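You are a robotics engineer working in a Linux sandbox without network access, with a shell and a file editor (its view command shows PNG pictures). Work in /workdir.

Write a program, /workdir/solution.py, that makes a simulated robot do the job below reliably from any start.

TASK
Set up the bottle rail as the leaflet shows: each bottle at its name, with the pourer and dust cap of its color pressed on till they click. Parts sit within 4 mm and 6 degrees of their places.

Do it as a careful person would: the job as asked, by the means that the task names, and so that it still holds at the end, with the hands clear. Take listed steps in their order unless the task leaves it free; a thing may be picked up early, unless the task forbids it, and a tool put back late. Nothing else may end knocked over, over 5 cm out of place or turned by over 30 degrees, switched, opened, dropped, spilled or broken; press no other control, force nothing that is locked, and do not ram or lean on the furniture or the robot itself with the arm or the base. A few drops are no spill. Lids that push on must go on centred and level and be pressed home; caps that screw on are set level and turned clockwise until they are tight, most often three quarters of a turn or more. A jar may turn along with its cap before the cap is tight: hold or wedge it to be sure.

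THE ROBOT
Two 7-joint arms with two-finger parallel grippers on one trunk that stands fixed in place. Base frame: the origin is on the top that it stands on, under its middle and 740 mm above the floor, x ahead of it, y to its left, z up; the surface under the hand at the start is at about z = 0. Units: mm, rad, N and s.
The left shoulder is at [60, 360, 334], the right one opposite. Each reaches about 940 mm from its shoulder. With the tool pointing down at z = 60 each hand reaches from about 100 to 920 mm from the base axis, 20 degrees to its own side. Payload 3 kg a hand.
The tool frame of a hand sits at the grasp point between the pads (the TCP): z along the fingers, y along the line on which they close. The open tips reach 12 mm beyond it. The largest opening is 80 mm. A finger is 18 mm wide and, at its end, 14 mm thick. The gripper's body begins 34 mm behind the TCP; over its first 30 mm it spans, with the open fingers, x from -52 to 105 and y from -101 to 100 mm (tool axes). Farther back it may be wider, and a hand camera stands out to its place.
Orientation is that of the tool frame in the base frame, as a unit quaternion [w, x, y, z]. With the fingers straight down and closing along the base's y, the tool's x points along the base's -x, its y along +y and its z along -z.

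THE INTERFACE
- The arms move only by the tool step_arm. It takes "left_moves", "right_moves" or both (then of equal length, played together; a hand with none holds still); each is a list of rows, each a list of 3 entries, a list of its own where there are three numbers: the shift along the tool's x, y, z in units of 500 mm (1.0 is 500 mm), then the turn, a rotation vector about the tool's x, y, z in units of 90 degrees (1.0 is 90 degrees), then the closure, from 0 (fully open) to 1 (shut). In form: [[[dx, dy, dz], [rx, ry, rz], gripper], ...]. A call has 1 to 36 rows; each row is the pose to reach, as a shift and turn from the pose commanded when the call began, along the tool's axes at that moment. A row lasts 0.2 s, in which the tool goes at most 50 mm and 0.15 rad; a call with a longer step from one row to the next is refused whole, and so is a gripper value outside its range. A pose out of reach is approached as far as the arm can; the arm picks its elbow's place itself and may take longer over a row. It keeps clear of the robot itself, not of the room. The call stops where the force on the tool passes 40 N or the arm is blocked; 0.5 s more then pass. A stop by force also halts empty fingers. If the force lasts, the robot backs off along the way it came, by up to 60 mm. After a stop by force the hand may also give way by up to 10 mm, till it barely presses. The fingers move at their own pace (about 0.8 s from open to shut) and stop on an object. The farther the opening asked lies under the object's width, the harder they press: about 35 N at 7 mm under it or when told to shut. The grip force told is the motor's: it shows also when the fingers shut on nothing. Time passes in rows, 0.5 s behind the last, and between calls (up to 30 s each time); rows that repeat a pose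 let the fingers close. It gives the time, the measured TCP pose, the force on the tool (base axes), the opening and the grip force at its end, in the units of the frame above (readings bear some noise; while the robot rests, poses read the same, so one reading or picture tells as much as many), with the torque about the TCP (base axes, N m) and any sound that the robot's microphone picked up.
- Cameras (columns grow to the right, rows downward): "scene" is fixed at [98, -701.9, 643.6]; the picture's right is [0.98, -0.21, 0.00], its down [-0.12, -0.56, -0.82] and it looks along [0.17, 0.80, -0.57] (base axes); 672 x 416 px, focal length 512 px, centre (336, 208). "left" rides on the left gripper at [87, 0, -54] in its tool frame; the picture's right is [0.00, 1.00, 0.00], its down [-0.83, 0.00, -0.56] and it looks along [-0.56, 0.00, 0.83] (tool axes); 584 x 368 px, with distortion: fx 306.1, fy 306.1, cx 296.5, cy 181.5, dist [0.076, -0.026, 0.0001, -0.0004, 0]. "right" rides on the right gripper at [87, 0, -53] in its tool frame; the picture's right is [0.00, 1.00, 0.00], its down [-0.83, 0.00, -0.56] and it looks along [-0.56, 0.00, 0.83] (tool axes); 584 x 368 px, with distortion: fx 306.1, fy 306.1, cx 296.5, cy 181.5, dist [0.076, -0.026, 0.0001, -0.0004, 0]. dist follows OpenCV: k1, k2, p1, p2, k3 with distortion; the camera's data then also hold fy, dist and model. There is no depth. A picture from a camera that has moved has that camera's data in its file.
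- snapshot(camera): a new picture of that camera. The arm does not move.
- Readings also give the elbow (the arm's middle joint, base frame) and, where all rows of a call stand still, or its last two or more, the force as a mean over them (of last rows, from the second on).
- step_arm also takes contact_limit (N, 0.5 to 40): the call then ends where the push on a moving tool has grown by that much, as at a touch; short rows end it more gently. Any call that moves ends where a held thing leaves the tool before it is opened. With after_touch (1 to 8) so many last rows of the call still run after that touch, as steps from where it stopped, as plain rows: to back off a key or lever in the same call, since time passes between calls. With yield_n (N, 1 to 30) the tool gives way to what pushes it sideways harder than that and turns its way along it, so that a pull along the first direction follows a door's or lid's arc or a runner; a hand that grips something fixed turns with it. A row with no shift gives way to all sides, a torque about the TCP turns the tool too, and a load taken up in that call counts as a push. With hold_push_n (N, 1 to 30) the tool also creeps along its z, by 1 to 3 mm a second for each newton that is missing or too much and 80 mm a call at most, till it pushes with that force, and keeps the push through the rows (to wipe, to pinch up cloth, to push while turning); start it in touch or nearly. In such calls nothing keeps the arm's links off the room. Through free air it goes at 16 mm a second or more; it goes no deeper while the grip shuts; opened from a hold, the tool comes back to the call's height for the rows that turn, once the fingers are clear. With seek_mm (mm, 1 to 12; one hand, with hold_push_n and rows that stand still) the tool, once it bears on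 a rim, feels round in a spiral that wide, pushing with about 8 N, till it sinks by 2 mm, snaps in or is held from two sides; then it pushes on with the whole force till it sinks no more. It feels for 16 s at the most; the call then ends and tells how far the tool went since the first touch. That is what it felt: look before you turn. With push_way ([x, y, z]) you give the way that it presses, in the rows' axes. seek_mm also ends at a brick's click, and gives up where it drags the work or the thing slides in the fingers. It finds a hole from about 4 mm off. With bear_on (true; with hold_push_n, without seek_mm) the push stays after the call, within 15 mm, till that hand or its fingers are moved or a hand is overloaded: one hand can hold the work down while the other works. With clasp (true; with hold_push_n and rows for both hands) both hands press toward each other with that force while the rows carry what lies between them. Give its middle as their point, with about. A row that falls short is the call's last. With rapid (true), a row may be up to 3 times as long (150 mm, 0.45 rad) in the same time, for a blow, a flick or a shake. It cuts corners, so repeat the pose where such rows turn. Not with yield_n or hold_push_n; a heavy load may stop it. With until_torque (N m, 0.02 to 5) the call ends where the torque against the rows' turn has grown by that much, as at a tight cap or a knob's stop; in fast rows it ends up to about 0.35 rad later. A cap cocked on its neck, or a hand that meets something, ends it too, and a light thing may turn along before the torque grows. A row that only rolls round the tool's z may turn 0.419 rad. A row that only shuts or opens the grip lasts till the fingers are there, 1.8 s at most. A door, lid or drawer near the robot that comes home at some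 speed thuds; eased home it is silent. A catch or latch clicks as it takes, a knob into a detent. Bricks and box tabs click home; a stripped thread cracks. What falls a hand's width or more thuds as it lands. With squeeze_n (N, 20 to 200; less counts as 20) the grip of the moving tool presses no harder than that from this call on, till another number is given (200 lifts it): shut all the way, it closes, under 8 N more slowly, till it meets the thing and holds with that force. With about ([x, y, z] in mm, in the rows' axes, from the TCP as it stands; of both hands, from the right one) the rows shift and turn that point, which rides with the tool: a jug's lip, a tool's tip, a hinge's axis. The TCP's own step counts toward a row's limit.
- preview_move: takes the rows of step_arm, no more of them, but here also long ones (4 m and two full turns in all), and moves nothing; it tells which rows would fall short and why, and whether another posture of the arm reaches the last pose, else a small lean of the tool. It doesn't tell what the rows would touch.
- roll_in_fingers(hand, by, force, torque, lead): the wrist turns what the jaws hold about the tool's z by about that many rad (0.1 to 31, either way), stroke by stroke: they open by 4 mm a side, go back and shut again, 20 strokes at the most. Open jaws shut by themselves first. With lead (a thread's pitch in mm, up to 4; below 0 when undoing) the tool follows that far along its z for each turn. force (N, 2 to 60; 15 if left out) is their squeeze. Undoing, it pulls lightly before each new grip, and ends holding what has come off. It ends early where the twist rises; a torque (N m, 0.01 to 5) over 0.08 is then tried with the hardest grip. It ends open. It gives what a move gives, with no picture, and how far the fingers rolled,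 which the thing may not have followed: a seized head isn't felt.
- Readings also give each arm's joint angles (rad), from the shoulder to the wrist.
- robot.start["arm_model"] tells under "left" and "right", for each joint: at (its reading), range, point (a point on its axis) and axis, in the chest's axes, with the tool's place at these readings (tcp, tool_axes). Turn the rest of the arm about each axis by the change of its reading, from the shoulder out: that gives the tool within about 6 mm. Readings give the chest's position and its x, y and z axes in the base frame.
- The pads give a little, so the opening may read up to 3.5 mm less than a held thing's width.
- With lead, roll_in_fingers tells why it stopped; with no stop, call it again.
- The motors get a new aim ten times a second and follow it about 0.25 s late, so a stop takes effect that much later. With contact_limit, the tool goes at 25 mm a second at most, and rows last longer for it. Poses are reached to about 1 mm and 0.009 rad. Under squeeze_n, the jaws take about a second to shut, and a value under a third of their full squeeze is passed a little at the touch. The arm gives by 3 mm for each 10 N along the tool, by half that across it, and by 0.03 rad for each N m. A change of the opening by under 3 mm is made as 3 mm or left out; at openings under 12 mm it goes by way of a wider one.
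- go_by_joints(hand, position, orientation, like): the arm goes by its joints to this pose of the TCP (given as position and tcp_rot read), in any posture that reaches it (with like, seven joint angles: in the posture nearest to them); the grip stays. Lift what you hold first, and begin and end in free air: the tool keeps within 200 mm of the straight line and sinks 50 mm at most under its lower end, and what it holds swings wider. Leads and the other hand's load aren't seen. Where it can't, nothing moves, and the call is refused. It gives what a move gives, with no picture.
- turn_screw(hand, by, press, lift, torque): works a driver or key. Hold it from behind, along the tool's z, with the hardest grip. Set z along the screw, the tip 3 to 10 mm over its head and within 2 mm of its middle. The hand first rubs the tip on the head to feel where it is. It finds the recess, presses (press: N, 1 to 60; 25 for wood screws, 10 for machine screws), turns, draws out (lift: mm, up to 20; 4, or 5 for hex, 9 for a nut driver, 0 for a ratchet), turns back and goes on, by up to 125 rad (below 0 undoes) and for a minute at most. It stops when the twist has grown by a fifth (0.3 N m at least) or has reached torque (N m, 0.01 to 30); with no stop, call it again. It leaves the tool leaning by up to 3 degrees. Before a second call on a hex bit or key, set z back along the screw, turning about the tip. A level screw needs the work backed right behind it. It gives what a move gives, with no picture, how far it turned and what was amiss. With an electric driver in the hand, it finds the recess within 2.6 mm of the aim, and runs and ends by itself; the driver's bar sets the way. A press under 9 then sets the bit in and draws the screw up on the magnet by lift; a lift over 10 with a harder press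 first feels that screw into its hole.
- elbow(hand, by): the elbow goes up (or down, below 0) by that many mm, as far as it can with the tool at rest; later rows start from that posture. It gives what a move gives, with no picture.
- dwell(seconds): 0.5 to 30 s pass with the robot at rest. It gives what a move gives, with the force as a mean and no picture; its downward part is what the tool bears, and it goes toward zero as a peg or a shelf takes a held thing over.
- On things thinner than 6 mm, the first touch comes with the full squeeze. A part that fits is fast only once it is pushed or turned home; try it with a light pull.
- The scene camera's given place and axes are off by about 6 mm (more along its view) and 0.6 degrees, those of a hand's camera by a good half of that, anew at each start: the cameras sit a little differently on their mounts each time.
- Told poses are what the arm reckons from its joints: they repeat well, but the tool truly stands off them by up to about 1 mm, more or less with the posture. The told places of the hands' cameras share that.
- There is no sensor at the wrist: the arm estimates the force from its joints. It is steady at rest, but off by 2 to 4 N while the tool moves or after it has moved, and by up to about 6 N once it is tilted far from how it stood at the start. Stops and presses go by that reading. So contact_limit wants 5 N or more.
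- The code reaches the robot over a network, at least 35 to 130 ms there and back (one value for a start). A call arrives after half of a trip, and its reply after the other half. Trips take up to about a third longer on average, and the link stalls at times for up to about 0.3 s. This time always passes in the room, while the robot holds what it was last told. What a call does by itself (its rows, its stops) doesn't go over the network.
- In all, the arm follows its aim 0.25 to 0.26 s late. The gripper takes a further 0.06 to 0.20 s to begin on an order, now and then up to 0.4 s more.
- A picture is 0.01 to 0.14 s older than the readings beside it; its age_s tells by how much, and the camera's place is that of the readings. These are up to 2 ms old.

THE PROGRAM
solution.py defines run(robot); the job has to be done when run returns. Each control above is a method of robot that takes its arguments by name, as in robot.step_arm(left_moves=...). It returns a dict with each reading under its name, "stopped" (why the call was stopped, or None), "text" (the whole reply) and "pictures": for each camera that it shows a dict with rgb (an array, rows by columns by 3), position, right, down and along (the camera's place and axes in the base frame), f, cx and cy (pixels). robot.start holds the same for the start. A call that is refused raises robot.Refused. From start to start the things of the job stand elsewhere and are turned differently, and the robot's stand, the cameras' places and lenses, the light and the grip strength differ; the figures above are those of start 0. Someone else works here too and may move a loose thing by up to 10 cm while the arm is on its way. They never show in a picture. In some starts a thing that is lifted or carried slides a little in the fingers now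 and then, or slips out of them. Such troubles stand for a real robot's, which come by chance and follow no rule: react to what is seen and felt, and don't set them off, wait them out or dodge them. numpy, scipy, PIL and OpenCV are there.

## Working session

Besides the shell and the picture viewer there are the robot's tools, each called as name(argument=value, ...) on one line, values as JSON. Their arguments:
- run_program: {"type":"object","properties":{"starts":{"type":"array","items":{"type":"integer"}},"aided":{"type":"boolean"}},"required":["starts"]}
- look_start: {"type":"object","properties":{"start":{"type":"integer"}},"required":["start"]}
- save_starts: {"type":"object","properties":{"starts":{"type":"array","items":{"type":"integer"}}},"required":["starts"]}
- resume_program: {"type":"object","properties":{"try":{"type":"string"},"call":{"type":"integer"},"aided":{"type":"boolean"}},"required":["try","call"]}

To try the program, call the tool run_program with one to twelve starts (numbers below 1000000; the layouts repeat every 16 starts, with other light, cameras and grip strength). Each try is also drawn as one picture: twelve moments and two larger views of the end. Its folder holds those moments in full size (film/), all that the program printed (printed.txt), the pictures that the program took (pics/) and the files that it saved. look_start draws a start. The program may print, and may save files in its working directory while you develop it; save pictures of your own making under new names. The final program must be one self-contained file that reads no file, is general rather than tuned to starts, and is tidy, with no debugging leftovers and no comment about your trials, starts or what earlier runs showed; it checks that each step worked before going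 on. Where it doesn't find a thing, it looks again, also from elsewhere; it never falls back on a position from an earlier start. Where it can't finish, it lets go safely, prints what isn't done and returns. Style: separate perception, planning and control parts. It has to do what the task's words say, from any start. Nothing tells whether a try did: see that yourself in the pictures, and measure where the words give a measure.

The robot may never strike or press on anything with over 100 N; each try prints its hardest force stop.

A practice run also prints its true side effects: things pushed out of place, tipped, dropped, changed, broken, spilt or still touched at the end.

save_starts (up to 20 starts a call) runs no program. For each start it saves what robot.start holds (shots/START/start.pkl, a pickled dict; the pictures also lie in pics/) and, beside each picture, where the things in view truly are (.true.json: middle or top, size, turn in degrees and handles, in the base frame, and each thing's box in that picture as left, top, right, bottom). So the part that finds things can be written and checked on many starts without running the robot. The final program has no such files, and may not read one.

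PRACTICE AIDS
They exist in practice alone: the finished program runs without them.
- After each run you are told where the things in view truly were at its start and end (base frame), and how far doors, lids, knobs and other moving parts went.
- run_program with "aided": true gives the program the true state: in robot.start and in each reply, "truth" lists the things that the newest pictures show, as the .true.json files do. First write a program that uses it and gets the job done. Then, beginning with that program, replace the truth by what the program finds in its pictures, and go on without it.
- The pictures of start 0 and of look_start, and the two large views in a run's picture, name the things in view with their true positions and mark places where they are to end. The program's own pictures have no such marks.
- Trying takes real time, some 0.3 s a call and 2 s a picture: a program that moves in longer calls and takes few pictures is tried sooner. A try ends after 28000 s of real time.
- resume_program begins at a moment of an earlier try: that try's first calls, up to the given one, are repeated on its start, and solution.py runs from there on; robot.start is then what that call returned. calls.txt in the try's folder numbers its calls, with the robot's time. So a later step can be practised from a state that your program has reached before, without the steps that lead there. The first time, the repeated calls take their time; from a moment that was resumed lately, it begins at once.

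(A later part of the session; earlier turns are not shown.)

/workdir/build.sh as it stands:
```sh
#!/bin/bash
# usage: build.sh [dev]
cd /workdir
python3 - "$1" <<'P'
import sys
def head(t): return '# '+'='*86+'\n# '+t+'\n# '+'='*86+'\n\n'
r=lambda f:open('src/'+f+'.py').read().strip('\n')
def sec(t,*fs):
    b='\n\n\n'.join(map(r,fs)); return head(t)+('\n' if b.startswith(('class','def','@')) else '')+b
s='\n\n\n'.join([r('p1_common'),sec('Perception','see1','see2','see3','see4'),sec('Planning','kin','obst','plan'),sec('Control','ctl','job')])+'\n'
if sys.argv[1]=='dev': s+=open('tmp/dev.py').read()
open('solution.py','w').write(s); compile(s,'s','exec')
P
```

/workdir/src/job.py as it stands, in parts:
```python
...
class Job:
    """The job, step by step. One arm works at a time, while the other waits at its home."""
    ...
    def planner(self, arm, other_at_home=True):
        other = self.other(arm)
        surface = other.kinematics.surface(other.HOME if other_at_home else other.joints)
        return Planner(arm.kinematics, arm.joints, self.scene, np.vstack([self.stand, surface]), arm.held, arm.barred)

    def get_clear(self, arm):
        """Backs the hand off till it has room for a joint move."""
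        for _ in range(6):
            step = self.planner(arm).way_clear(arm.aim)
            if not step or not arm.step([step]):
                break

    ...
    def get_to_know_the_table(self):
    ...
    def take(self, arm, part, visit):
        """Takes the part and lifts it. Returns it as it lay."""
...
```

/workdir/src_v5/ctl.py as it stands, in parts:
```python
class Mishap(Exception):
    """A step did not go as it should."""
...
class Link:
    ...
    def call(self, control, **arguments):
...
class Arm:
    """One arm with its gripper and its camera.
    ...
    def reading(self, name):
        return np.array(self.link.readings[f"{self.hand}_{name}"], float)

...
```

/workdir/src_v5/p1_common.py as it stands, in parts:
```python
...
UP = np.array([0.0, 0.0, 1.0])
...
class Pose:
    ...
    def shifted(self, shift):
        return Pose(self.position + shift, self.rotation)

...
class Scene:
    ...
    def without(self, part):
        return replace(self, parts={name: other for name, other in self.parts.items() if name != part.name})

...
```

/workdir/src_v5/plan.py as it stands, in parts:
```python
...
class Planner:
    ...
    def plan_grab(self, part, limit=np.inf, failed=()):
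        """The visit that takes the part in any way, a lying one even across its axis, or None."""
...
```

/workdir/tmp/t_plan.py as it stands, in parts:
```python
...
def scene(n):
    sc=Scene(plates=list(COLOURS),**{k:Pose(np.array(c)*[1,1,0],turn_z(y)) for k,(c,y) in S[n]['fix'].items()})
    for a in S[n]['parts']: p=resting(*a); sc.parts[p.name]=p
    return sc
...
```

```bash
cd /workdir; python3 tmp/capstat.py 000 | grep -v "^031" | cut -c1-175 | awk '{$1=substr($1,1,3) substr($1,10); print}'
```

```text
0143 l red 0 -15 94 [(12.5, 2.4)] [(12.5, 2.6), (12.1, 3.4), (12.1, 2.5)] ok
0150 r blue 0 -30 94 [(11.0, 5.5)] [(11.0, 5.0), (11.0, 5.2), (11.0, 5.3)] ok
0150 r green 0 -30 94 [(12.3, 2.7)] [(12.3, 3.4), (12.3, 2.7), (12.3, 2.7)] ok
0150 r red aside 90 0 94 [(35.2, 0.1), (31.2, 0.7), (26.8, 2.1)] [] ok
0150 r red 0 -15 93 [(11.0, 3.7)] [(11.0, 3.6), (11.0, 4.0), (11.0, 4.1)] ok
0150 l yellow 0 -15 94 [(11.9, 3.1)] [(11.9, 3.0), (11.9, 2.7), (11.9, 2.9)] ok
0153 l red 0 -15 94 [(12.5, 2.6)] [(12.5, 2.8), (12.5, 2.8), (12.5, 3.3)] ok
0153 l blue 0 -30 94 [(12.5, 2.0)] [(12.5, 2.0), (12.5, 1.8), (12.5, 1.5)] ok
0153 l green 0 -30 94 [(10.9, 5.0)] [(10.9, 5.0), (10.9, 5.1), (10.9, 4.9)] ok
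0153 l yellow 0 -15 94 [(10.5, 4.3)] [(10.5, 4.8), (10.5, 3.9), (10.5, 4.3)] ok
0155 r green 0 -38 94 [(10.9, 5.9)] [(10.9, 4.8), (10.9, 5.2), (10.9, 5.4)] ok
0155 r red 0 -15 94 [(10.1, 6.2)] [(10.1, 6.6), (10.1, 6.7), (10.1, 6.3)] ok
0155 r blue 0 -15 93 [(10.4, 5.3)] [(10.4, 5.3), (10.4, 4.8), (10.4, 5.3)] ok
0155 l yellow aside 150 -35 94 [(30.4, 0.1), (26.4, 0.1), (22.4, 0.2), (18.5, 0.0), (14.4, 0.0), (12.3, 4.1)] [(12.3, 3.2), (12.0, 2.4), (12.1, 2.5)] ok
01953 r blue 0 -38 94 [(15.2, 0.2), (11.8, 3.8)] [(11.8, 3.8), (11.5, 2.9), (11.8, 4.2)] ok
01953 r green 0 -38 94 [(12.2, 2.9)] [(12.2, 2.6), (12.2, 1.9), (12.2, 2.3)] ok
01953 r blue 0 -30 93 [(11.5, 2.6)] [(11.5, 2.2), (11.5, 2.7), (11.5, 3.1)] ok
01953 r red 0 -15 94 [(11.8, 3.3)] [(11.8, 3.8), (11.8, 2.9), (11.8, 3.3)] ok
01953 l yellow aside 210 0 94 [(28.9, 0.0), (24.8, 0.0), (20.7, 0.1), (17.0, 0.2), (11.1, 2.8)] [(11.1, 2.8), (11.1, 2.6), (11.1, 3.4)] ok
01953 l yellow 0 -38 93 [(12.2, 1.8)] [(12.2, 2.1), (11.8, 1.9), (11.8, 1.5)] SLIP@15
01956 l blue 0 0 94 [(12.2, 3.2)] [(12.2, 2.5), (12.2, 2.8), (12.2, 2.6)] ok
01956 l red aside 180 -35 94 [(11.1, 3.9)] [(11.1, 4.0), (11.1, 3.5), (11.1, 3.8)] ok
01956 l red 0 -15 93 [(11.9, 2.8)] [(11.9, 2.6), (11.9, 1.9), (11.9, 1.9)] ok
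01956 l green aside 0 20 94 [(10.8, 3.5)] [(10.8, 3.8), (10.8, 3.6), (10.8, 3.6)] ok
01956 r green 0 -38 93 [(10.8, 4.0)] [(10.8, 3.5), (10.8, 4.2), (10.8, 3.2)] ok
01956 l yellow aside 270 20 94 [(28.9, 1.0), (23.0, 5.4)] [] ok
01956 l yellow 0 -30 93 [(11.1, 3.5)] [(11.1, 2.9), (11.1, 2.7), (11.1, 3.2)] ok
01957 r yellow 0 -30 94 [(12.2, 2.8)] [(12.2, 3.0), (12.2, 2.9), (12.2, 2.1)] ok
01957 r red 0 -30 94 [(12.2, 2.4)] [(12.2, 3.0), (12.2, 3.2), (12.2, 3.1)] ok
01957 r green 0 -38 94 [(11.9, 2.9)] [(11.9, 3.4), (11.9, 3.3), (11.9, 3.1)] ok
01957 l blue aside 0 20 94 [(12.5, 5.4)] [(12.5, 5.3), (12.5, 6.1), (12.5, 5.2)] ok
01957 r blue 0 -38 93 [(14.5, 0.0), (13.5, 8.3)] [(13.9, 9.9), (13.9, 10.6), (13.9, 11.1)] ok
01961 l green 0 -30 94 [(12.5, 1.2)] [(11.2, 0.1)] SLIP@1
01961 r green 0 -30 93 [(11.2, 3.3)] [(11.2, 3.5), (11.2, 3.3), (11.2, 3.2)] ok
01961 l yellow aside 180 0 94 [(12.2, 3.2)] [(12.2, 2.2), (12.2, 3.1), (12.2, 1.8)] ok
01961 l yellow 0 -38 93 [(13.8, 8.7)] [(13.8, 9.5), (13.8, 9.1), (13.8, 8.9)] ok
01961 r red aside 345 12 94 [(19.8, 0.0), (15.9, 0.0), (10.9, 3.8)] [(10.9, 3.3), (10.9, 3.2), (10.9, 3.7)] ok
01961 r red 0 -38 93 [(10.9, 3.1)] [(10.9, 3.0), (10.9, 3.8), (10.9, 3.2)] ok
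01961 l blue aside 195 20 94 [(15.9, 0.0), (11.4, 2.6)] [(11.4, 2.4), (11.4, 2.6), (11.7, 3.9)] ok
01961 l blue 0 -38 93 [(10.9, 3.6)] [(10.9, 3.5), (10.9, 3.5), (10.9, 3.4)] ok
01961 l yellow aside 15 0 93 [(20.8, 0.1), (16.9, 0.1), (10.7, 3.9)] [(10.7, 4.4), (10.7, 4.4), (10.7, 4.2)] ok
01961 l yellow 0 -30 93 [(14.8, 0.1), (11.4, 2.5)] [(11.4, 2.9), (11.4, 3.0), (11.4, 2.7)] ok
01966 r yellow 0 -30 94 [(14.1, 0.1), (12.2, 2.4)] [(11.8, 2.0), (11.8, 2.2), (12.2, 2.2)] ok
01966 l green 0 -15 94 [(10.6, 4.4)] [(10.6, 4.5), (10.6, 4.3), (10.6, 4.7)] ok
01966 l red 0 -15 94 [(10.2, 5.2)] [(10.2, 5.3), (10.2, 5.3), (10.2, 5.4)] ok
01966 l blue aside 345 20 94 [(20.8, 0.1), (17.0, 0.5), (10.9, 8.9)] [(10.9, 9.0), (10.9, 9.4), (10.9, 8.7)] ok
01966 l blue 0 -15 93 [(11.2, 2.9)] [(11.2, 3.5), (11.2, 2.4), (11.2, 3.0)] ok
02252 r blue 0 -38 94 [(11.9, 3.1)] [(11.9, 3.0), (11.9, 2.6), (11.9, 3.0)] ok
02252 l red 0 -15 94 [(11.9, 2.4)] [(11.9, 2.3), (11.9, 1.7), (11.9, 2.1)] ok
02252 l green 0 -15 93 [(10.8, 3.6)] [(10.8, 3.3), (11.2, 3.9), (11.2, 3.0)] ok
02252 l yellow aside 270 12 94 [(29.7, 0.4), (24.8, 3.5)] [] ok
02252 l yellow 0 -15 93 [(9.8, 6.0)] [(9.8, 5.6), (9.8, 5.7), (9.8, 6.2)] ok
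02253 r blue 0 -38 94 [(12.9, 2.5)] [(12.9, 2.1), (12.6, 1.8), (12.6, 2.1)] ok
02253 r green 0 -38 94 [(12.9, 1.8)] [(12.9, 1.8), (12.9, 1.9), (12.9, 1.1)] ok
02253 r red 0 -15 93 [(14.1, 5.5)] [(14.1, 5.3), (14.1, 5.5), (14.1, 5.6)] ok
02253 l yellow aside 210 0 94 [(28.9, 0.0), (24.8, 0.0), (20.7, 0.0), (17.0, 0.1), (11.5, 3.1)] [(11.5, 2.8)] SLIP@5
02253 l yellow 0 -15 93 [(12.2, 2.6)] [(12.6, 2.9), (12.2, 2.0), (12.2, 2.6)] ok
02254 l green 0 -30 94 [(11.2, 4.5)] [(11.2, 4.6), (11.3, 4.4), (11.3, 4.3)] ok
02254 l yellow 0 -30 94 [(13.0, 3.1)] [(12.2, 1.8), (12.2, 2.1), (12.2, 1.6)] ok
02254 l red 0 -30 94 [(12.5, 1.9)] [(12.3, 2.9), (12.1, 2.1), (12.2, 1.8)] ok
02254 l blue 0 -38 94 [(14.6, 0.8), (12.0, 3.1)] [(12.0, 2.7), (12.0, 2.8), (12.0, 2.9)] ok
02254 l red 0 -15 93 [(12.2, 2.4)] [(12.5, 3.5), (12.0, 1.7), (12.0, 1.5)] ok
02255 r yellow 0 -38 94 [(12.1, 2.5)] [(12.1, 2.0), (12.1, 2.1), (12.1, 1.7)] ok
02255 l blue 0 -15 94 [(12.1, 2.4)] [(12.1, 3.3), (12.1, 3.3), (12.1, 1.9)] ok
02255 l green 0 0 94 [(12.1, 3.5)] [(12.1, 3.4), (12.1, 2.9), (12.1, 3.5)] ok
02255 l red aside 180 -35 94 [(10.8, 4.8)] [(10.8, 5.2), (10.8, 5.3), (10.8, 4.7)] ok
02255 r red 0 0 93 [(13.6, 9.6)] [(13.9, 9.5), (13.9, 10.8), (13.9, 9.6)] ok
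02258 r red 0 -30 94 [(10.5, 6.3)] [(10.5, 5.9), (10.5, 5.8), (10.5, 5.8)] ok
02258 r yellow 0 -38 94 [(11.9, 1.6)] [(11.9, 2.3), (11.9, 1.8), (11.9, 2.1)] ok
02258 l blue 0 -38 94 [(10.5, 5.5)] [(10.5, 5.9), (10.5, 5.8), (10.5, 5.8)] ok
02258 l green 0 -15 94 [(10.5, 6.2)] [(10.5, 6.3), (10.5, 5.1), (10.5, 6.3)] ok
02259 r red 0 -15 94 [(12.2, 1.9)] [(12.2, 1.9), (12.2, 2.2), (12.2, 2.4)] ok
02259 r blue 0 -30 94 [(10.3, 4.4)] [(10.6, 4.3), (10.3, 4.9), (10.3, 4.7)] ok
02259 l yellow 180 15 94 [(10.6, 4.5)] [(10.6, 5.1), (10.6, 5.0), (10.6, 4.9)] ok
02259 l green 0 0 94 [(12.5, 2.5)] [(12.5, 2.5), (12.5, 2.5), (12.5, 2.5)] ok
02259 l yellow 0 -15 93 [(10.6, 4.5)] [(10.6, 3.8), (10.6, 4.2), (10.6, 3.5)] ok
02460 r yellow 0 -38 94 [(10.0, 7.3)] [(10.0, 7.6), (10.0, 7.4), (10.0, 6.6)] ok
02460 l red 0 -15 94 [(10.7, 4.3)] [(10.7, 4.6), (10.7, 3.7), (10.7, 4.5)] ok
02460 l green 0 -15 94 [(10.7, 4.6)] [(10.7, 5.7), (10.7, 5.0), (10.7, 5.5)] ok
02460 l blue aside 180 20 94 [(12.6, 5.2)] [(12.6, 5.4), (12.6, 5.7), (12.6, 5.3)] ok
02460 r blue 0 -30 93 [(13.3, 7.8)] [(13.7, 12.3), (13.7, 12.4), (13.7, 13.1)] ok
02462 l red 0 -30 94 [(10.4, 6.2)] [(10.5, 5.8), (10.5, 6.1), (10.5, 6.1)] ok
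02462 l green 0 -15 94 [(10.9, 5.8)] [(10.9, 5.7), (10.9, 5.4), (10.9, 5.0)] ok
02462 l blue 0 0 94 [(12.1, 2.8)] [(12.1, 3.2), (12.1, 2.6), (12.1, 2.8)] ok
02462 l yellow aside 165 -35 94 [(19.0, 0.0), (15.0, 0.0), (11.9, 2.6)] [(11.7, 2.0), (11.7, 2.6), (11.7, 2.5)] ok
02462 r yellow 0 -30 93 [(10.9, 4.3)] [(10.9, 3.4), (10.9, 3.5), (10.9, 4.2)] ok
02463 r green 0 -38 94 [(10.6, 4.8)] [(10.6, 4.5), (10.6, 4.9), (10.6, 4.6)] ok
02463 r yellow 0 -30 94 [(10.6, 4.5)] [(10.6, 4.2), (10.6, 4.5), (10.6, 4.6)] ok
02463 r blue 0 -38 94 [(11.0, 3.3)] [(11.0, 3.6), (11.2, 4.1), (11.4, 0.1)] SLIP@7
02463 r red 0 -15 94 [(12.2, 3.3)] [(12.4, 3.1), (12.4, 2.7), (12.4, 2.8)] ok
02463 r blue aside 345 -20 93 [(21.6, 0.0), (17.6, 0.2), (10.0, 5.8)] [(10.0, 5.7), (10.0, 5.7), (10.0, 6.0)] ok
02463 l blue 0 -30 93 [(12.2, 2.7)] [(12.0, 1.9), (12.0, 1.7), (12.0, 2.4)] ok
02464 r green 0 -30 94 [(11.9, 2.8)] [(11.9, 3.2), (11.9, 2.7), (11.9, 3.3)] ok
02464 r blue 0 -30 94 [(11.9, 3.3)] [(11.9, 2.9), (11.9, 3.0), (11.9, 2.9)] ok
02464 l yellow 0 -15 94 [(11.9, 3.2)] [(12.2, 3.2), (12.2, 2.9), (12.2, 3.6)] ok
02464 l red aside 270 -35 94 [(29.7, 0.7), (23.8, 4.6)] [] ok
02464 l red 0 -38 93 [(10.2, 4.9)] [(10.2, 4.7), (10.2, 4.9), (10.2, 5.0)] ok
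02465 l green 270 15 0 [(10.1, 7.9)] [(10.1, 7.5), (10.1, 7.4), (10.1, 7.8)] ok
02465 l yellow 0 -30 94 [(11.5, 3.1)] [(11.5, 3.2), (11.5, 3.1), (11.5, 3.1)] ok
02465 l red 0 -38 94 [(11.2, 4.4)] [(11.2, 4.1), (11.2, 4.2), (11.2, 3.6)] ok
02465 l blue 0 -38 94 [(10.1, 5.4)] [(10.1, 5.6), (10.1, 5.3), (10.1, 5.7)] ok
02467 l blue 0 -30 94 [(12.3, 3.7)] [(11.9, 2.7), (11.9, 2.2), (11.9, 1.7)] ok
02467 l red 0 -15 94 [(10.5, 4.5)] [(10.5, 4.1), (10.5, 4.1), (10.5, 4.3)] ok
02467 l yellow 0 -15 94 [(11.2, 3.3)] [(11.2, 3.0), (11.2, 3.6), (11.2, 3.4)] ok
02467 l green 0 -30 94 [(11.8, 3.5)] [(11.8, 3.5), (11.6, 3.4), (11.6, 2.8)] ok
02767 l blue 0 -30 94 [(12.0, 2.8), (8.8, 12.9)] [(9.7, 0.1)] SLIP@1
02767 l red 0 -15 94 [(11.9, 2.7), (11.3, 4.1)] [(11.3, 4.5), (11.2, 4.6), (11.2, 4.2)] ok
02767 l yellow 0 -30 94 [(15.8, 0.0), (11.8, 2.0), (9.7, 6.7)] [(10.8, 3.7), (10.8, 3.4), (10.8, 4.2)] ok
02767 l green 0 -30 94 [(12.0, 3.3)] [(11.9, 2.7), (11.8, 2.3), (11.8, 1.7)] ok
02767 l blue 0 -38 93 [(13.7, 9.7)] [(13.9, 9.7), (13.9, 10.2), (13.9, 10.3)] ok
02771 r yellow 0 -38 94 [(11.7, 3.8)] [(11.7, 3.7), (11.7, 4.0), (11.7, 3.3)] ok
02771 l blue 0 -15 94 [(11.3, 2.4), (10.6, 4.1)] [(10.6, 4.0), (10.6, 4.3), (10.6, 3.7)] ok
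02771 l green 0 0 94 [(11.5, 3.3)] [(11.5, 2.7), (11.5, 3.4), (11.5, 2.4)] ok
02771 l red aside 180 -35 94 [(11.9, 3.0)] [(11.9, 3.2), (11.9, 2.7), (11.9, 3.0)] ok
02771 r red 0 0 93 [(11.9, 2.5), (13.0, 9.1)] [(13.7, 12.9), (13.7, 13.9), (13.7, 13.0)] ok
02871 r yellow 0 -38 94 [(11.9, 2.2)] [(11.9, 2.9), (11.9, 3.0), (11.9, 3.7)] ok
02871 l blue 0 -15 94 [(11.7, 3.4)] [(11.7, 3.0), (11.7, 2.6), (11.7, 3.2)] ok
02871 l green 0 0 94 [(11.9, 2.6)] [(11.9, 3.0), (11.9, 2.2), (11.9, 3.0)] ok
02871 l red aside 180 -35 94 [(11.9, 3.8)] [(11.9, 3.2), (11.9, 3.0), (11.9, 3.1)] ok
02871 r red 0 0 93 [(13.9, 10.5)] [(13.9, 10.7), (13.9, 10.2), (13.9, 10.6)] ok
02872 r blue 0 -15 93 [(11.7, 2.2)] [(11.7, 2.1)] ok
02874 r red 0 -30 94 [(11.8, 3.6)] [(11.8, 3.4), (11.8, 3.6), (11.8, 3.7)] ok
02874 r yellow 0 -38 94 [(11.9, 3.4)] [(11.9, 3.4), (11.9, 3.3), (11.9, 2.7)] ok
02874 r green 0 -38 94 [(11.8, 3.2)] [(11.6, 2.8), (11.6, 2.3), (11.6, 2.7)] ok
02874 l blue 0 -38 94 [(11.9, 3.3)] [(11.9, 3.2), (11.9, 3.0), (11.9, 3.0)] ok
02876 r yellow 0 -38 94 [(11.8, 3.2)] [(11.8, 2.5), (11.8, 3.2), (11.8, 3.1)] ok
02876 l red 0 -30 93 [(11.0, 3.4)] [(11.0, 0.0)] SLIP@1
02876 l red 0 -15 93 [(12.2, 3.1)] [(11.8, 2.2), (11.8, 2.7), (11.8, 2.6)] ok
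02876 l green 0 -15 94 [(11.4, 2.5)] [(11.4, 2.5), (11.4, 2.2), (11.4, 3.0)] ok
02876 l blue aside 180 20 94 [(12.5, 6.9)] [(12.5, 5.6), (12.5, 6.4), (12.5, 6.1)] ok
02876 l blue 0 -30 93 [(13.7, 12.2)] [(13.7, 15.1), (13.7, 15.2), (13.7, 15.2)] ok
02876 r yellow 0 -38 93 [(11.4, 2.0), (9.5, 7.3)] [(10.3, 0.0)] SLIP@1
```

```bash
cd /workdir; diff src_v4/ctl.py src/ctl.py; sed -n 165,195p src_v4/ctl.py
```

```text
45c45
<     CAP_OPENING = 11.5
---
>     CAP_OPENINGS, CAP_SQUEEZE = (11.0, 10.0), 1.5
143c143,147
<         """Goes by its joints through the postures; a leg that is refused, in halves."""
---
>         """Goes by its joints through the postures.
> 
>         A leg that is refused is gone in halves. The robot may refuse any joint move out of a tightly
>         folded posture; then the tool traces the first piece of its way in straight steps.
>         """
151c155,159
<                 if not splits:
---
>                 if splits:
>                     self.travel([(self.joints + joints) / 2, joints], splits - 1)
>                 elif joints is waypoints[0]:
>                     self.move(*map(self.kinematics.pose, np.linspace(self.joints, joints, 5)[1:]))
>                 else:
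154d161
<                 self.travel([(self.joints + joints) / 2, joints], splits - 1)
175c182
<         """Shuts the fingers on the part; on a cap, which is soft, only till they feel it."""
---
>         """Shuts the fingers on the part; on a cap, which is soft, only till they feel it well."""
178,181c185,188
<             opening = width_in_fingers(held)
<             while opening > self.CAP_OPENING and self.reading("grasp_force") < 1.5:
<                 opening = opening - 4 if opening > self.CAP_OPENING + 7 else self.CAP_OPENING
<                 self.set_opening(opening)
---
>             for opening in (*np.arange(width_in_fingers(held) - 4, CAP_WIDTH, -4.0), *self.CAP_OPENINGS):
>                 self.set_opening(float(opening))
>                 if self.reading("grasp_force") > self.CAP_SQUEEZE:
>                     break

    def check_grip(self):
        """A soft cap can stay in the fingers while they hardly feel it, so the camera has a say."""
        held = self.held
        if held is None or self.grips() or (held.kind == "cap" and between_pads(self.snapshot(), held.colour)):
            return
        self.held, self.dropped = None, self.carried
        raise Mishap(f"the {held.name} slipped out of the fingers")

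    def take_hold(self, part):
        """Shuts the fingers on the part; on a cap, which is soft, only till they feel it."""
        held = part.at(self.tool.relative(part.pose))
        if part.kind == "cap":
            opening = width_in_fingers(held)
            while opening > self.CAP_OPENING and self.reading("grasp_force") < 1.5:
                opening = opening - 4 if opening > self.CAP_OPENING + 7 else self.CAP_OPENING
                self.set_opening(opening)
        else:
            self.set_opening(0.0)
        if not self.grips():
            raise Mishap(f"the fingers missed the {part.name}")
        self.held = held.at(held.pose.shifted([0.0, -held.middle[1], 0.0]))

    def let_go(self, opening):
        self.held, self.dropped = None, self.carried
        self.set_opening(max(opening, self.opening + 5))
```

```bash
cd /workdir; cat > solution.py <<'EOF'
import numpy as np
def run(robot):
    rng=np.random.default_rng(1)
    def ask(w,n=1,dz=0.0):
        r=robot.step_arm(right_moves=[[[0,0,dz*(i+1)/n/500],[0,0,0],1-w/80] for i in range(n)])
        return r['right_gripper_width'],r['time_s']
    f=open('probe.txt','w')
    for target in (11.0,11.5,12.0,12.5):
        for k in range(14):
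            w0=float(rng.uniform(34,39))
            a,t0=ask(w0)
            b,t1=ask(target)
            c,t2=ask(target,3,10.0*(-1)**k)
            d,t3=ask(target)
            print('%.1f from %.2f (%.1f): %.1f [%.1fs] then %.1f [%.1fs] then %.1f [%.1fs]'%(target,w0,a,b,t1-t0,c,t2-t1,d,t3-t2),file=f,flush=True)
EOF
```

```text
(no output)
```

run_program(starts=[1010,1011], aided=true)

```text
start 1010: the program ran to its end; ended at 229 s after 224 calls; force stops 0; side effects: none; picture: runs/032_start1010/film.png
truly, at the start (base frame, mm): bottle rail middle [317.0, 149.0, 25.0], turned 7.0 degrees; small light rum bottle middle [343.0, 276.0, 78.0], turned -118.0 degrees; small gold rum bottle middle [346.0, 362.0, 78.0], turned -77.0 degrees; small dark rum bottle middle [158.0, 256.0, 78.0], turned -9.0 degrees; small lime juice bottle middle [484.0, 396.0, 78.0], turned 121.0 degrees; blue pourer middle [463.0, -172.0, 42.0], turned -76.0 degrees; blue dust cap middle [104.0, -226.0, 8.0], turned -83.0 degrees; yellow pourer middle [248.0, -54.0, 19.0], turned 83.0 degrees; yellow dust cap middle [115.0, -104.0, 8.0], turned 17.0 degrees; red pourer middle [523.0, -304.0, 19.0], turned -53.0 degrees; red dust cap middle [215.0, -145.0, 8.0], turned 138.0 degrees; green pourer middle [451.0, -123.0, 42.0], turned -76.0 degrees; green dust cap middle [220.0, -198.0, 8.0], turned 101.0 degrees; drying block middle [457.0, -148.0, 14.0], turned -76.0 degrees; leaflet middle [661.0, 38.0, 133.0], turned -91.0 degrees
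truly, at the end (base frame, mm): bottle rail middle [317.0, 149.0, 25.0], turned 7.0 degrees; small light rum bottle middle [343.0, 276.0, 78.0], turned -118.0 degrees; small gold rum bottle middle [346.0, 362.0, 78.0], turned -77.0 degrees; small dark rum bottle middle [158.0, 256.0, 78.0], turned -9.0 degrees; small lime juice bottle middle [484.0, 396.0, 78.0], turned 121.0 degrees; blue pourer middle [463.0, -172.0, 42.0], turned -76.0 degrees; blue dust cap middle [104.0, -226.0, 8.0], turned -83.0 degrees; yellow pourer middle [248.0, -54.0, 19.0], turned 83.0 degrees; yellow dust cap middle [115.0, -104.0, 8.0], turned 17.0 degrees; red pourer middle [523.0, -304.0, 19.0], turned -53.0 degrees; red dust cap middle [215.0, -145.0, 8.0], turned 138.0 degrees; green pourer middle [451.0, -123.0, 42.0], turned -76.0 degrees; green dust cap middle [220.0, -198.0, 8.0], turned 101.0 degrees; drying block middle [457.0, -148.0, 14.0], turned -76.0 degrees; leaflet middle [661.0, 38.0, 133.0], turned -91.0 degrees

start 1011: the program ran to its end; ended at 228 s after 224 calls; force stops 0; side effects: none; picture: runs/032_start1011/film.png
truly, at the start (base frame, mm): bottle rail middle [334.0, 199.0, 25.0], turned -51.0 degrees; small light rum bottle middle [210.0, 485.0, 78.0], turned 52.0 degrees; small gold rum bottle middle [314.0, 492.0, 78.0], turned 158.0 degrees; small dark rum bottle middle [266.0, 395.0, 78.0], turned 155.0 degrees; small lime juice bottle middle [431.0, 504.0, 78.0], turned 161.0 degrees; blue pourer middle [418.0, -95.0, 42.0], turned -84.0 degrees; blue dust cap middle [303.0, -273.0, 8.0], turned 57.0 degrees; yellow pourer middle [408.0, 4.0, 42.0], turned -84.0 degrees; yellow dust cap middle [204.0, -143.0,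 8.0], turned 144.0 degrees; red pourer middle [505.0, -119.0, 19.0], turned 68.0 degrees; red dust cap middle [332.0, -53.0, 8.0], turned -140.0 degrees; green pourer middle [413.0, -45.0, 42.0], turned -84.0 degrees; green dust cap middle [267.0, -74.0, 8.0], turned -157.0 degrees; drying block middle [416.0, -70.0, 14.0], turned -84.0 degrees; leaflet middle [612.0, 176.0, 133.0], turned -99.0 degrees
truly, at the end (base frame, mm): bottle rail middle [334.0, 199.0, 25.0], turned -51.0 degrees; small light rum bottle middle [210.0, 485.0, 78.0], turned 52.0 degrees; small gold rum bottle middle [314.0, 492.0, 78.0], turned 158.0 degrees; small dark rum bottle middle [266.0, 395.0, 78.0], turned 155.0 degrees; small lime juice bottle middle [431.0, 504.0, 78.0], turned 161.0 degrees; blue pourer middle [418.0, -95.0, 42.0], turned -84.0 degrees; blue dust cap middle [303.0, -273.0, 8.0], turned 57.0 degrees; yellow pourer middle [408.0, 4.0, 42.0], turned -84.0 degrees; yellow dust cap middle [204.0, -143.0, 8.0], turned 144.0 degrees; red pourer middle [505.0, -119.0, 19.0], turned 68.0 degrees; red dust cap middle [332.0, -53.0, 8.0], turned -140.0 degrees; green pourer middle [413.0, -45.0, 42.0], turned -84.0 degrees; green dust cap middle [267.0, -74.0, 8.0], turned -157.0 degrees; drying block middle [416.0, -70.0, 14.0], turned -84.0 degrees; leaflet middle [612.0, 176.0, 133.0], turned -99.0 degrees
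```

```bash
cd /workdir; paste runs/032_start1010/probe.txt <(cut -d: -f2 runs/032_start1011/probe.txt)
```

```text
11.0 from 36.56 (36.1): 11.1 [1.1s] then 11.1 [1.2s] then 11.1 [0.7s]	 10.5 [1.1s] then 10.5 [1.2s] then 10.5 [0.7s]
11.0 from 38.75 (39.1): 11.1 [1.1s] then 11.1 [1.2s] then 11.1 [0.7s]	 10.5 [1.1s] then 10.5 [1.2s] then 10.5 [0.7s]
11.0 from 34.72 (35.1): 11.1 [0.9s] then 11.1 [1.2s] then 11.1 [0.7s]	 10.5 [1.1s] then 10.5 [1.2s] then 10.5 [0.7s]
11.0 from 38.74 (39.1): 11.1 [1.1s] then 11.1 [1.2s] then 11.1 [0.7s]	 10.5 [1.1s] then 10.5 [1.1s] then 10.5 [0.8s]
11.0 from 35.56 (35.1): 11.1 [1.1s] then 11.1 [1.4s] then 11.1 [0.7s]	 10.5 [1.2s] then 10.5 [1.1s] then 10.5 [0.8s]
11.0 from 36.12 (36.1): 11.1 [1.1s] then 11.1 [1.2s] then 11.1 [0.7s]	 10.5 [1.1s] then 10.5 [1.2s] then 10.5 [0.7s]
11.0 from 38.14 (38.1): 11.1 [1.1s] then 11.1 [1.2s] then 11.1 [0.7s]	 10.5 [1.1s] then 10.5 [1.2s] then 10.5 [0.7s]
11.0 from 36.05 (36.1): 11.1 [1.1s] then 11.1 [1.2s] then 11.1 [0.7s]	 10.5 [1.1s] then 10.5 [1.1s] then 10.5 [0.8s]
11.0 from 36.75 (37.0): 11.1 [1.1s] then 11.1 [1.2s] then 11.1 [0.7s]	 10.5 [1.0s] then 10.5 [1.1s] then 10.5 [0.8s]
11.0 from 34.14 (34.0): 11.1 [1.1s] then 11.1 [1.2s] then 11.1 [0.7s]	 10.5 [1.2s] then 10.5 [1.1s] then 10.5 [0.7s]
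11.0 from 37.77 (38.1): 11.1 [1.1s] then 11.1 [1.1s] then 11.1 [0.8s]	 10.5 [1.1s] then 10.5 [1.2s] then 10.5 [0.7s]
11.0 from 36.69 (37.0): 11.1 [1.2s] then 11.1 [1.1s] then 11.1 [0.8s]	 10.5 [1.4s] then 10.5 [1.1s] then 10.5 [0.8s]
11.0 from 35.65 (36.1): 11.1 [1.2s] then 11.1 [1.1s] then 11.1 [0.8s]	 10.5 [1.0s] then 10.5 [1.1s] then 10.5 [0.8s]
11.0 from 37.94 (38.1): 11.1 [1.0s] then 11.1 [1.1s] then 11.1 [0.8s]	 10.5 [1.2s] then 10.5 [1.1s] then 10.5 [0.8s]
11.5 from 35.52 (35.1): 11.1 [1.2s] then 11.1 [1.1s] then 11.1 [0.7s]	 11.6 [1.1s] then 11.6 [1.2s] then 11.6 [0.7s]
11.5 from 36.27 (36.1): 11.1 [1.1s] then 11.1 [1.2s] then 11.1 [0.7s]	 11.6 [1.1s] then 11.6 [1.2s] then 11.6 [0.7s]
11.5 from 34.67 (35.1): 11.1 [0.9s] then 11.1 [1.2s] then 11.1 [0.7s]	 11.6 [0.9s] then 11.6 [1.1s] then 11.6 [0.8s]
11.5 from 36.02 (36.1): 11.1 [0.9s] then 11.1 [1.2s] then 11.1 [0.7s]	 11.6 [1.0s] then 11.6 [1.1s] then 11.6 [0.8s]
11.5 from 35.02 (35.1): 11.1 [1.2s] then 11.1 [1.2s] then 11.1 [0.7s]	 11.6 [1.0s] then 11.6 [1.1s] then 11.6 [0.7s]
11.5 from 35.31 (35.1): 11.1 [0.9s] then 11.1 [1.2s] then 11.1 [0.7s]	 11.6 [0.9s] then 11.6 [1.2s] then 11.6 [0.7s]
11.5 from 37.75 (38.1): 11.1 [1.1s] then 11.1 [1.2s] then 11.1 [0.7s]	 11.6 [1.1s] then 11.6 [1.2s] then 11.6 [0.7s]
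11.5 from 35.40 (35.1): 11.1 [1.1s] then 11.1 [1.2s] then 11.1 [0.7s]	 11.6 [1.0s] then 11.6 [1.1s] then 11.6 [0.8s]
11.5 from 36.43 (36.1): 11.1 [1.1s] then 11.1 [1.2s] then 11.1 [0.7s]	 11.6 [1.2s] then 11.6 [1.1s] then 11.6 [0.8s]
11.5 from 38.90 (39.1): 11.1 [1.1s] then 11.1 [1.2s] then 11.1 [0.7s]	 11.6 [1.1s] then 11.6 [1.2s] then 11.6 [0.7s]
11.5 from 38.81 (39.1): 11.1 [1.1s] then 11.1 [1.2s] then 11.1 [0.7s]	 11.6 [1.1s] then 11.6 [1.2s] then 11.6 [0.7s]
11.5 from 37.62 (38.1): 11.1 [1.2s] then 11.1 [1.2s] then 11.1 [0.8s]	 11.6 [1.2s] then 11.6 [1.1s] then 11.6 [0.8s]
11.5 from 36.71 (37.0): 11.1 [1.0s] then 11.1 [1.1s] then 11.1 [0.7s]	 11.6 [1.2s] then 11.6 [1.1s] then 11.6 [0.8s]
11.5 from 35.38 (35.1): 11.1 [0.9s] then 11.1 [1.2s] then 11.1 [0.7s]	 11.6 [1.3s] then 11.6 [1.2s] then 11.6 [0.7s]
12.0 from 34.80 (35.1): 12.2 [1.1s] then 12.2 [1.2s] then 12.2 [0.7s]	 11.6 [1.1s] then 11.6 [1.2s] then 11.6 [0.7s]
12.0 from 38.85 (39.1): 12.2 [1.2s] then 12.2 [1.1s] then 12.2 [0.7s]	 11.6 [1.0s] then 11.6 [1.1s] then 11.6 [0.8s]
12.0 from 36.58 (36.1): 12.2 [1.0s] then 12.2 [1.1s] then 12.2 [0.8s]	 11.6 [1.0s] then 11.6 [1.1s] then 11.6 [0.8s]
12.0 from 34.58 (34.0): 12.2 [1.1s] then 12.2 [1.2s] then 12.2 [0.7s]	 11.6 [1.1s] then 11.6 [1.2s] then 11.6 [0.7s]
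12.0 from 37.12 (37.0): 12.2 [1.2s] then 12.2 [1.2s] then 12.2 [0.8s]	 11.6 [0.9s] then 11.6 [1.2s] then 11.6 [0.7s]
12.0 from 37.88 (38.1): 12.2 [1.1s] then 12.2 [1.2s] then 12.2 [0.7s]	 11.6 [1.1s] then 11.6 [1.2s] then 11.6 [0.7s]
12.0 from 37.07 (37.0): 12.2 [0.9s] then 12.2 [1.2s] then 12.2 [0.7s]	 11.6 [1.2s] then 11.6 [1.1s] then 11.6 [0.8s]
12.0 from 38.59 (38.1): 12.2 [1.1s] then 12.2 [1.2s] then 12.2 [0.7s]	 11.6 [1.2s] then 11.6 [1.1s] then 11.6 [0.8s]
12.0 from 34.20 (34.0): 12.2 [1.1s] then 12.2 [1.2s] then 12.2 [0.7s]	 11.6 [0.9s] then 11.6 [1.2s] then 11.6 [0.7s]
12.0 from 36.64 (37.0): 12.2 [1.1s] then 12.2 [1.2s] then 12.2 [0.7s]	 11.6 [1.1s] then 11.6 [1.1s] then 11.6 [0.8s]
12.0 from 36.30 (36.1): 12.2 [1.1s] then 12.2 [1.1s] then 12.2 [0.8s]	 11.6 [1.0s] then 11.6 [1.1s] then 11.6 [0.8s]
12.0 from 34.31 (34.0): 12.2 [1.1s] then 12.2 [1.1s] then 12.2 [0.9s]	 11.6 [1.2s] then 11.6 [1.1s] then 11.6 [0.8s]
12.0 from 37.21 (37.0): 12.2 [1.1s] then 12.2 [1.2s] then 12.2 [0.8s]	 11.6 [1.1s] then 11.6 [1.2s] then 11.6 [0.7s]
12.0 from 38.26 (38.1): 12.2 [1.2s] then 12.2 [1.1s] then 12.2 [0.7s]	 11.6 [1.4s] then 11.6 [1.1s] then 11.6 [0.7s]
12.5 from 36.96 (37.0): 12.2 [0.9s] then 12.2 [1.2s] then 12.2 [0.7s]	 12.6 [0.9s] then 12.6 [1.2s] then 12.6 [0.7s]
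12.5 from 35.30 (35.1): 12.2 [1.1s] then 12.2 [1.2s] then 12.2 [0.7s]	 12.6 [1.1s] then 12.6 [1.2s] then 12.6 [0.7s]
12.5 from 38.20 (38.1): 12.2 [1.1s] then 12.2 [1.2s] then 12.2 [0.8s]	 12.6 [1.2s] then 12.6 [1.1s] then 12.6 [0.8s]
12.5 from 36.55 (36.1): 12.2 [1.1s] then 12.2 [1.2s] then 12.2 [0.7s]	 12.6 [1.2s] then 12.6 [1.1s] then 12.6 [0.7s]
12.5 from 36.55 (36.1): 12.2 [1.1s] then 12.2 [1.2s] then 12.2 [0.7s]	 12.6 [1.1s] then 12.6 [1.2s] then 12.6 [0.7s]
12.5 from 37.77 (38.1): 12.2 [1.1s] then 12.2 [1.2s] then 12.2 [0.7s]	 12.6 [1.1s] then 12.6 [1.2s] then 12.6 [0.7s]
12.5 from 34.74 (35.1): 12.2 [1.1s] then 12.2 [1.2s] then 12.2 [0.7s]	 12.6 [1.0s] then 12.6 [1.1s] then 12.6 [0.8s]
12.5 from 38.10 (38.1): 12.2 [1.1s] then 12.2 [1.2s] then 12.2 [0.8s]	 12.6 [1.2s] then 12.6 [1.1s] then 12.6 [0.7s]
12.5 from 37.42 (37.0): 12.2 [1.0s] then 12.2 [1.1s] then 12.2 [0.8s]	 12.6 [1.1s] then 12.6 [1.2s] then 12.6 [0.7s]
12.5 from 37.94 (38.1): 12.2 [1.2s] then 12.2 [1.1s] then 12.2 [0.8s]	 12.6 [1.1s] then 12.6 [1.2s] then 12.6 [0.7s]
12.5 from 34.96 (35.1): 12.2 [1.0s] then 12.2 [1.1s] then 12.2 [0.8s]	 12.6 [1.1s] then 12.6 [1.1s] then 12.6 [0.8s]
12.5 from 38.01 (38.1): 12.2 [1.2s] then 12.2 [1.1s] then 12.2 [0.8s]	 12.6 [1.2s] then 12.6 [1.1s] then 12.6 [0.8s]
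12.5 from 34.96 (35.1): 12.2 [1.4s] then 12.2 [1.1s] then 12.2 [0.8s]	 12.6 [0.9s] then 12.6 [1.2s] then 12.6 [0.7s]
12.5 from 34.41 (34.0): 12.2 [1.0s] then 12.2 [1.1s] then 12.2 [0.8s]	 12.6 [0.9s] then 12.6 [1.2s] then 12.6 [0.7s]
```

```bash
cd /workdir; cat > tmp/hack_grip.py <<'EOF'

def _probe(self, part):
    f=open('probe.txt','a'); w0=self.asked_opening; home=self.aim
    def raw(poses):
        rows=[[(l.position/500).tolist(),[0,0,0],1-self.asked_opening/80] for l in map(self.aim.relative,poses)]
        r=self.link.call('step_arm',**{self.hand+'_moves':rows}); self.aim=self.tool if r['stopped'] else poses[-1]
        return '%5.1f/%4.1f%s'%(self.opening,self.reading('grasp_force'),'!' if r['stopped'] else ' ')
    for rep in range(5):
        for asked in (11.0,11.5,12.0,12.5):
            for settle in (0,1):
                self.asked_opening=asked; out=[raw([self.aim])]
                out.append(raw([self.aim]) if settle else ' '*11)
                out.append(raw([home.shifted(2*UP),home.shifted(4*UP)]))
                out.append(raw([home.shifted(2*UP),home]))
                self.asked_opening=w0-1+0.5*rep; raw([home])
                print(self.hand[0],asked,*out,file=f,flush=True)
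    raise Mishap('probe over')
Arm.take_hold=_probe
def _run(robot):
    job=Job(robot); job.get_to_know_the_table()
    for arm in job.arms.values():
        caps=[p for p in job.scene.parts.values() if p.kind=='cap' and not p.standing]
        plans=[(job.planner(arm).plan_grab(p,2.0),p) for p in caps]
        plans=[(v,p) for v,p in plans if v and abs(np.sin(v.grasp.azimuth))<0.1 and not v.grasp.setback]
        if plans:
            v,p=min(plans,key=lambda a:a[0].cost)
            try: job.take(arm,p,v)
            except Mishap: job.get_clear(arm)
            job.scene=job.scene.without(p)
EOF
./build.sh dev; cat tmp/hack_grip.py >> solution.py; python3 -c "import solution"
```

```text
(no output)
```

run_program(starts=[1005,1004,1006,1002], aided=true)

```text
start 1005: the program ran to its end; ended at 501 s after 415 calls; force stops 0; side effects: none; picture: runs/033_start1005/film.png
truly, at the start (base frame, mm): bottle rail middle [293.0, 103.0, 25.0], turned -96.0 degrees; small light rum bottle middle [264.0, 510.0, 78.0], turned 149.0 degrees; small gold rum bottle middle [403.0, 300.0, 78.0], turned -170.0 degrees; small dark rum bottle middle [149.0, 203.0, 78.0], turned 110.0 degrees; small lime juice bottle middle [463.0, 393.0, 78.0], turned -66.0 degrees; blue pourer middle [264.0, -173.0, 19.0], turned -124.0 degrees; yellow pourer middle [388.0, -113.0, 42.0], turned -88.0 degrees; yellow dust cap middle [200.0, -162.0, 8.0], turned 78.0 degrees; red pourer middle [480.0, -293.0, 19.0], turned 119.0 degrees; red dust cap middle [316.0, -94.0, 8.0], turned 114.0 degrees; green pourer middle [390.0, -163.0, 42.0], turned -88.0 degrees; green dust cap middle [247.0, -272.0, 8.0], turned 42.0 degrees; leaflet middle [581.0, -17.0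, 133.0], turned -93.0 degrees; drying block middle [391.0, -188.0, 14.0], turned -88.0 degrees
truly, at the end (base frame, mm): bottle rail middle [293.0, 103.0, 25.0], turned -96.0 degrees; small dark rum bottle middle [149.0, 203.0, 78.0], turned 110.0 degrees; small lime juice bottle middle [463.0, 393.0, 78.0], turned -66.0 degrees; blue pourer middle [264.0, -173.0, 19.0], turned -124.0 degrees; blue dust cap middle [187.0, -304.0, 8.0], turned -25.0 degrees; yellow pourer middle [388.0, -113.0, 42.0], turned -88.0 degrees; yellow dust cap middle [200.0, -162.0, 8.0], turned 166.0 degrees; red pourer middle [480.0, -293.0, 19.0], turned 119.0 degrees; green pourer middle [390.0, -163.0, 42.0], turned -88.0 degrees; green dust cap middle [245.0, -275.0, 8.0], turned -40.0 degrees; drying block middle [391.0, -188.0, 14.0], turned -88.0 degrees; leaflet middle [581.0, -17.0, 133.0], turned -93.0 degrees

start 1004: the program ran to its end; ended at 467 s after 412 calls; force stops 0; side effects: none; picture: runs/033_start1004/film.png
truly, at the start (base frame, mm): bottle rail middle [352.0, 130.0, 25.0], turned 144.0 degrees; small light rum bottle middle [199.0, 433.0, 78.0], turned -117.0 degrees; small gold rum bottle middle [615.0, 342.0, 78.0], turned 64.0 degrees; small dark rum bottle middle [370.0, 389.0, 78.0], turned -154.0 degrees; small lime juice bottle middle [526.0, 429.0, 78.0], turned -1.0 degrees; blue pourer middle [362.0, -218.0, 42.0], turned -103.0 degrees; blue dust cap middle [146.0, -238.0, 8.0], turned 37.0 degrees; yellow pourer middle [384.0, -121.0, 42.0], turned -103.0 degrees; yellow dust cap middle [154.0, -116.0, 8.0], turned 53.0 degrees; red pourer middle [460.0, -319.0, 19.0], turned -136.0 degrees; red dust cap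 middle [268.0, -98.0, 8.0], turned -174.0 degrees; green pourer middle [373.0, -169.0, 42.0], turned -103.0 degrees; green dust cap middle [280.0, -261.0, 8.0], turned 37.0 degrees; leaflet middle [641.0, 26.0, 133.0], turned -83.0 degrees; drying block middle [367.0, -194.0, 14.0], turned -103.0 degrees
truly, at the end (base frame, mm): bottle rail middle [352.0, 130.0, 25.0], turned 144.0 degrees; small light rum bottle middle [199.0, 433.0, 78.0], turned -117.0 degrees; small gold rum bottle middle [615.0, 342.0, 78.0], turned 64.0 degrees; small dark rum bottle middle [370.0, 389.0, 78.0], turned -154.0 degrees; small lime juice bottle middle [526.0, 429.0, 78.0], turned -1.0 degrees; blue pourer middle [362.0, -218.0, 42.0], turned -103.0 degrees; blue dust cap middle [146.0, -238.0, 8.0], turned 37.0 degrees; yellow pourer middle [384.0, -121.0, 42.0], turned -103.0 degrees; yellow dust cap middle [153.0, -117.0, 8.0], turned -36.0 degrees; red pourer middle [460.0, -319.0, 19.0], turned -136.0 degrees; red dust cap middle [272.0, -98.0, 8.0], turned -93.0 degrees; green pourer middle [373.0, -169.0, 42.0], turned -103.0 degrees; green dust cap middle [280.0, -261.0, 8.0], turned 37.0 degrees; drying block middle [367.0, -194.0, 14.0], turned -103.0 degrees

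start 1006: the program ran to its end; ended at 479 s after 416 calls; force stops 0; side effects: none; picture: runs/033_start1006/film.png
truly, at the start (base frame, mm): bottle rail middle [336.0, 262.0, 25.0], turned -136.0 degrees; small light rum bottle middle [137.0, 464.0, 78.0], turned 35.0 degrees; small gold rum bottle middle [483.0, 454.0, 78.0], turned -74.0 degrees; small dark rum bottle middle [282.0, 507.0, 78.0], turned -119.0 degrees; small lime juice bottle middle [487.0, 601.0, 78.0], turned -13.0 degrees; blue pourer middle [436.0, -98.0, 42.0], turned -90.0 degrees; blue dust cap middle [168.0, -202.0, 8.0], turned -161.0 degrees; yellow pourer middle [436.0, 2.0, 42.0], turned -90.0 degrees; yellow dust cap middle [210.0, 72.0, 8.0], turned 145.0 degrees; red pourer middle [499.0, -246.0, 19.0], turned -12.0 degrees; red dust cap middle [186.0, -13.0, 8.0], turned -65.0 degrees; green pourer middle [436.0, -48.0, 42.0], turned -90.0 degrees; green dust cap middle [252.0, -71.0, 8.0], turned -109.0 degrees; leaflet middle [629.0, 71.0, 133.0], turned -82.0 degrees; drying block middle [436.0, -73.0, 14.0], turned -90.0 degrees
truly, at the end (base frame, mm): bottle rail middle [336.0, 262.0, 25.0], turned -136.0 degrees; small gold rum bottle middle [483.0, 454.0, 78.0], turned -74.0 degrees; small lime juice bottle middle [487.0, 601.0, 78.0], turned -13.0 degrees; blue pourer middle [436.0, -98.0, 42.0], turned -90.0 degrees; blue dust cap middle [168.0, -202.0, 8.0], turned -161.0 degrees; yellow pourer middle [436.0, 2.0, 42.0], turned -90.0 degrees; yellow dust cap middle [210.0, 72.0, 8.0], turned 145.0 degrees; red pourer middle [499.0, -246.0, 19.0], turned -12.0 degrees; red dust cap middle [185.0, -13.0, 8.0], turned 17.0 degrees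; green pourer middle [436.0, -48.0, 42.0], turned -90.0 degrees; green dust cap middle [253.0, -70.0, 8.0], turned 169.0 degrees; drying block middle [436.0, -73.0, 14.0], turned -90.0 degrees; leaflet middle [629.0, 71.0, 133.0], turned -82.0 degrees

start 1002: the program ran to its end; ended at 281 s after 230 calls; force stops 0; side effects: none; picture: runs/033_start1002/film.png
truly, at the start (base frame, mm): bottle rail middle [309.0, 84.0, 25.0], turned 171.0 degrees; small light rum bottle middle [209.0, 387.0, 78.0], turned -45.0 degrees; small gold rum bottle middle [334.0, 245.0, 78.0], turned 25.0 degrees; small dark rum bottle middle [404.0, 386.0, 78.0], turned 102.0 degrees; small lime juice bottle middle [433.0, 489.0, 78.0], turned 33.0 degrees; blue pourer middle [390.0, -190.0, 42.0], turned -76.0 degrees; blue dust cap middle [105.0, -176.0, 8.0], turned 11.0 degrees; yellow pourer middle [366.0, -93.0, 42.0], turned -76.0 degrees; yellow dust cap middle [191.0, -197.0, 8.0], turned 79.0 degrees; red pourer middle [304.0, -325.0, 19.0], turned -120.0 degrees; red dust cap middle [200.0, -86.0, 8.0], turned 15.0 degrees; green pourer middle [378.0, -142.0, 42.0], turned -76.0 degrees; green dust cap middle [245.0, -132.0, 8.0], turned 136.0 degrees; drying block middle [384.0, -166.0, 14.0], turned -76.0 degrees; leaflet middle [624.0, 79.0, 133.0], turned -82.0 degrees
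truly, at the end (base frame, mm): bottle rail middle [309.0, 84.0, 25.0], turned 171.0 degrees; blue dust cap middle [105.0, -176.0, 8.0], turned 11.0 degrees; yellow pourer middle [366.0, -93.0, 42.0], turned -76.0 degrees; yellow dust cap middle [191.0, -197.0, 8.0], turned 79.0 degrees; red pourer middle [304.0, -325.0, 19.0], turned -120.0 degrees; red dust cap middle [190.0, -157.0, 8.0], turned 146.0 degrees; green dust cap middle [244.0, -132.0, 8.0], turned 55.0 degrees; drying block middle [384.0, -166.0, 14.0], turned -76.0 degrees; leaflet middle [624.0, 79.0, 133.0], turned -82.0 degrees
```

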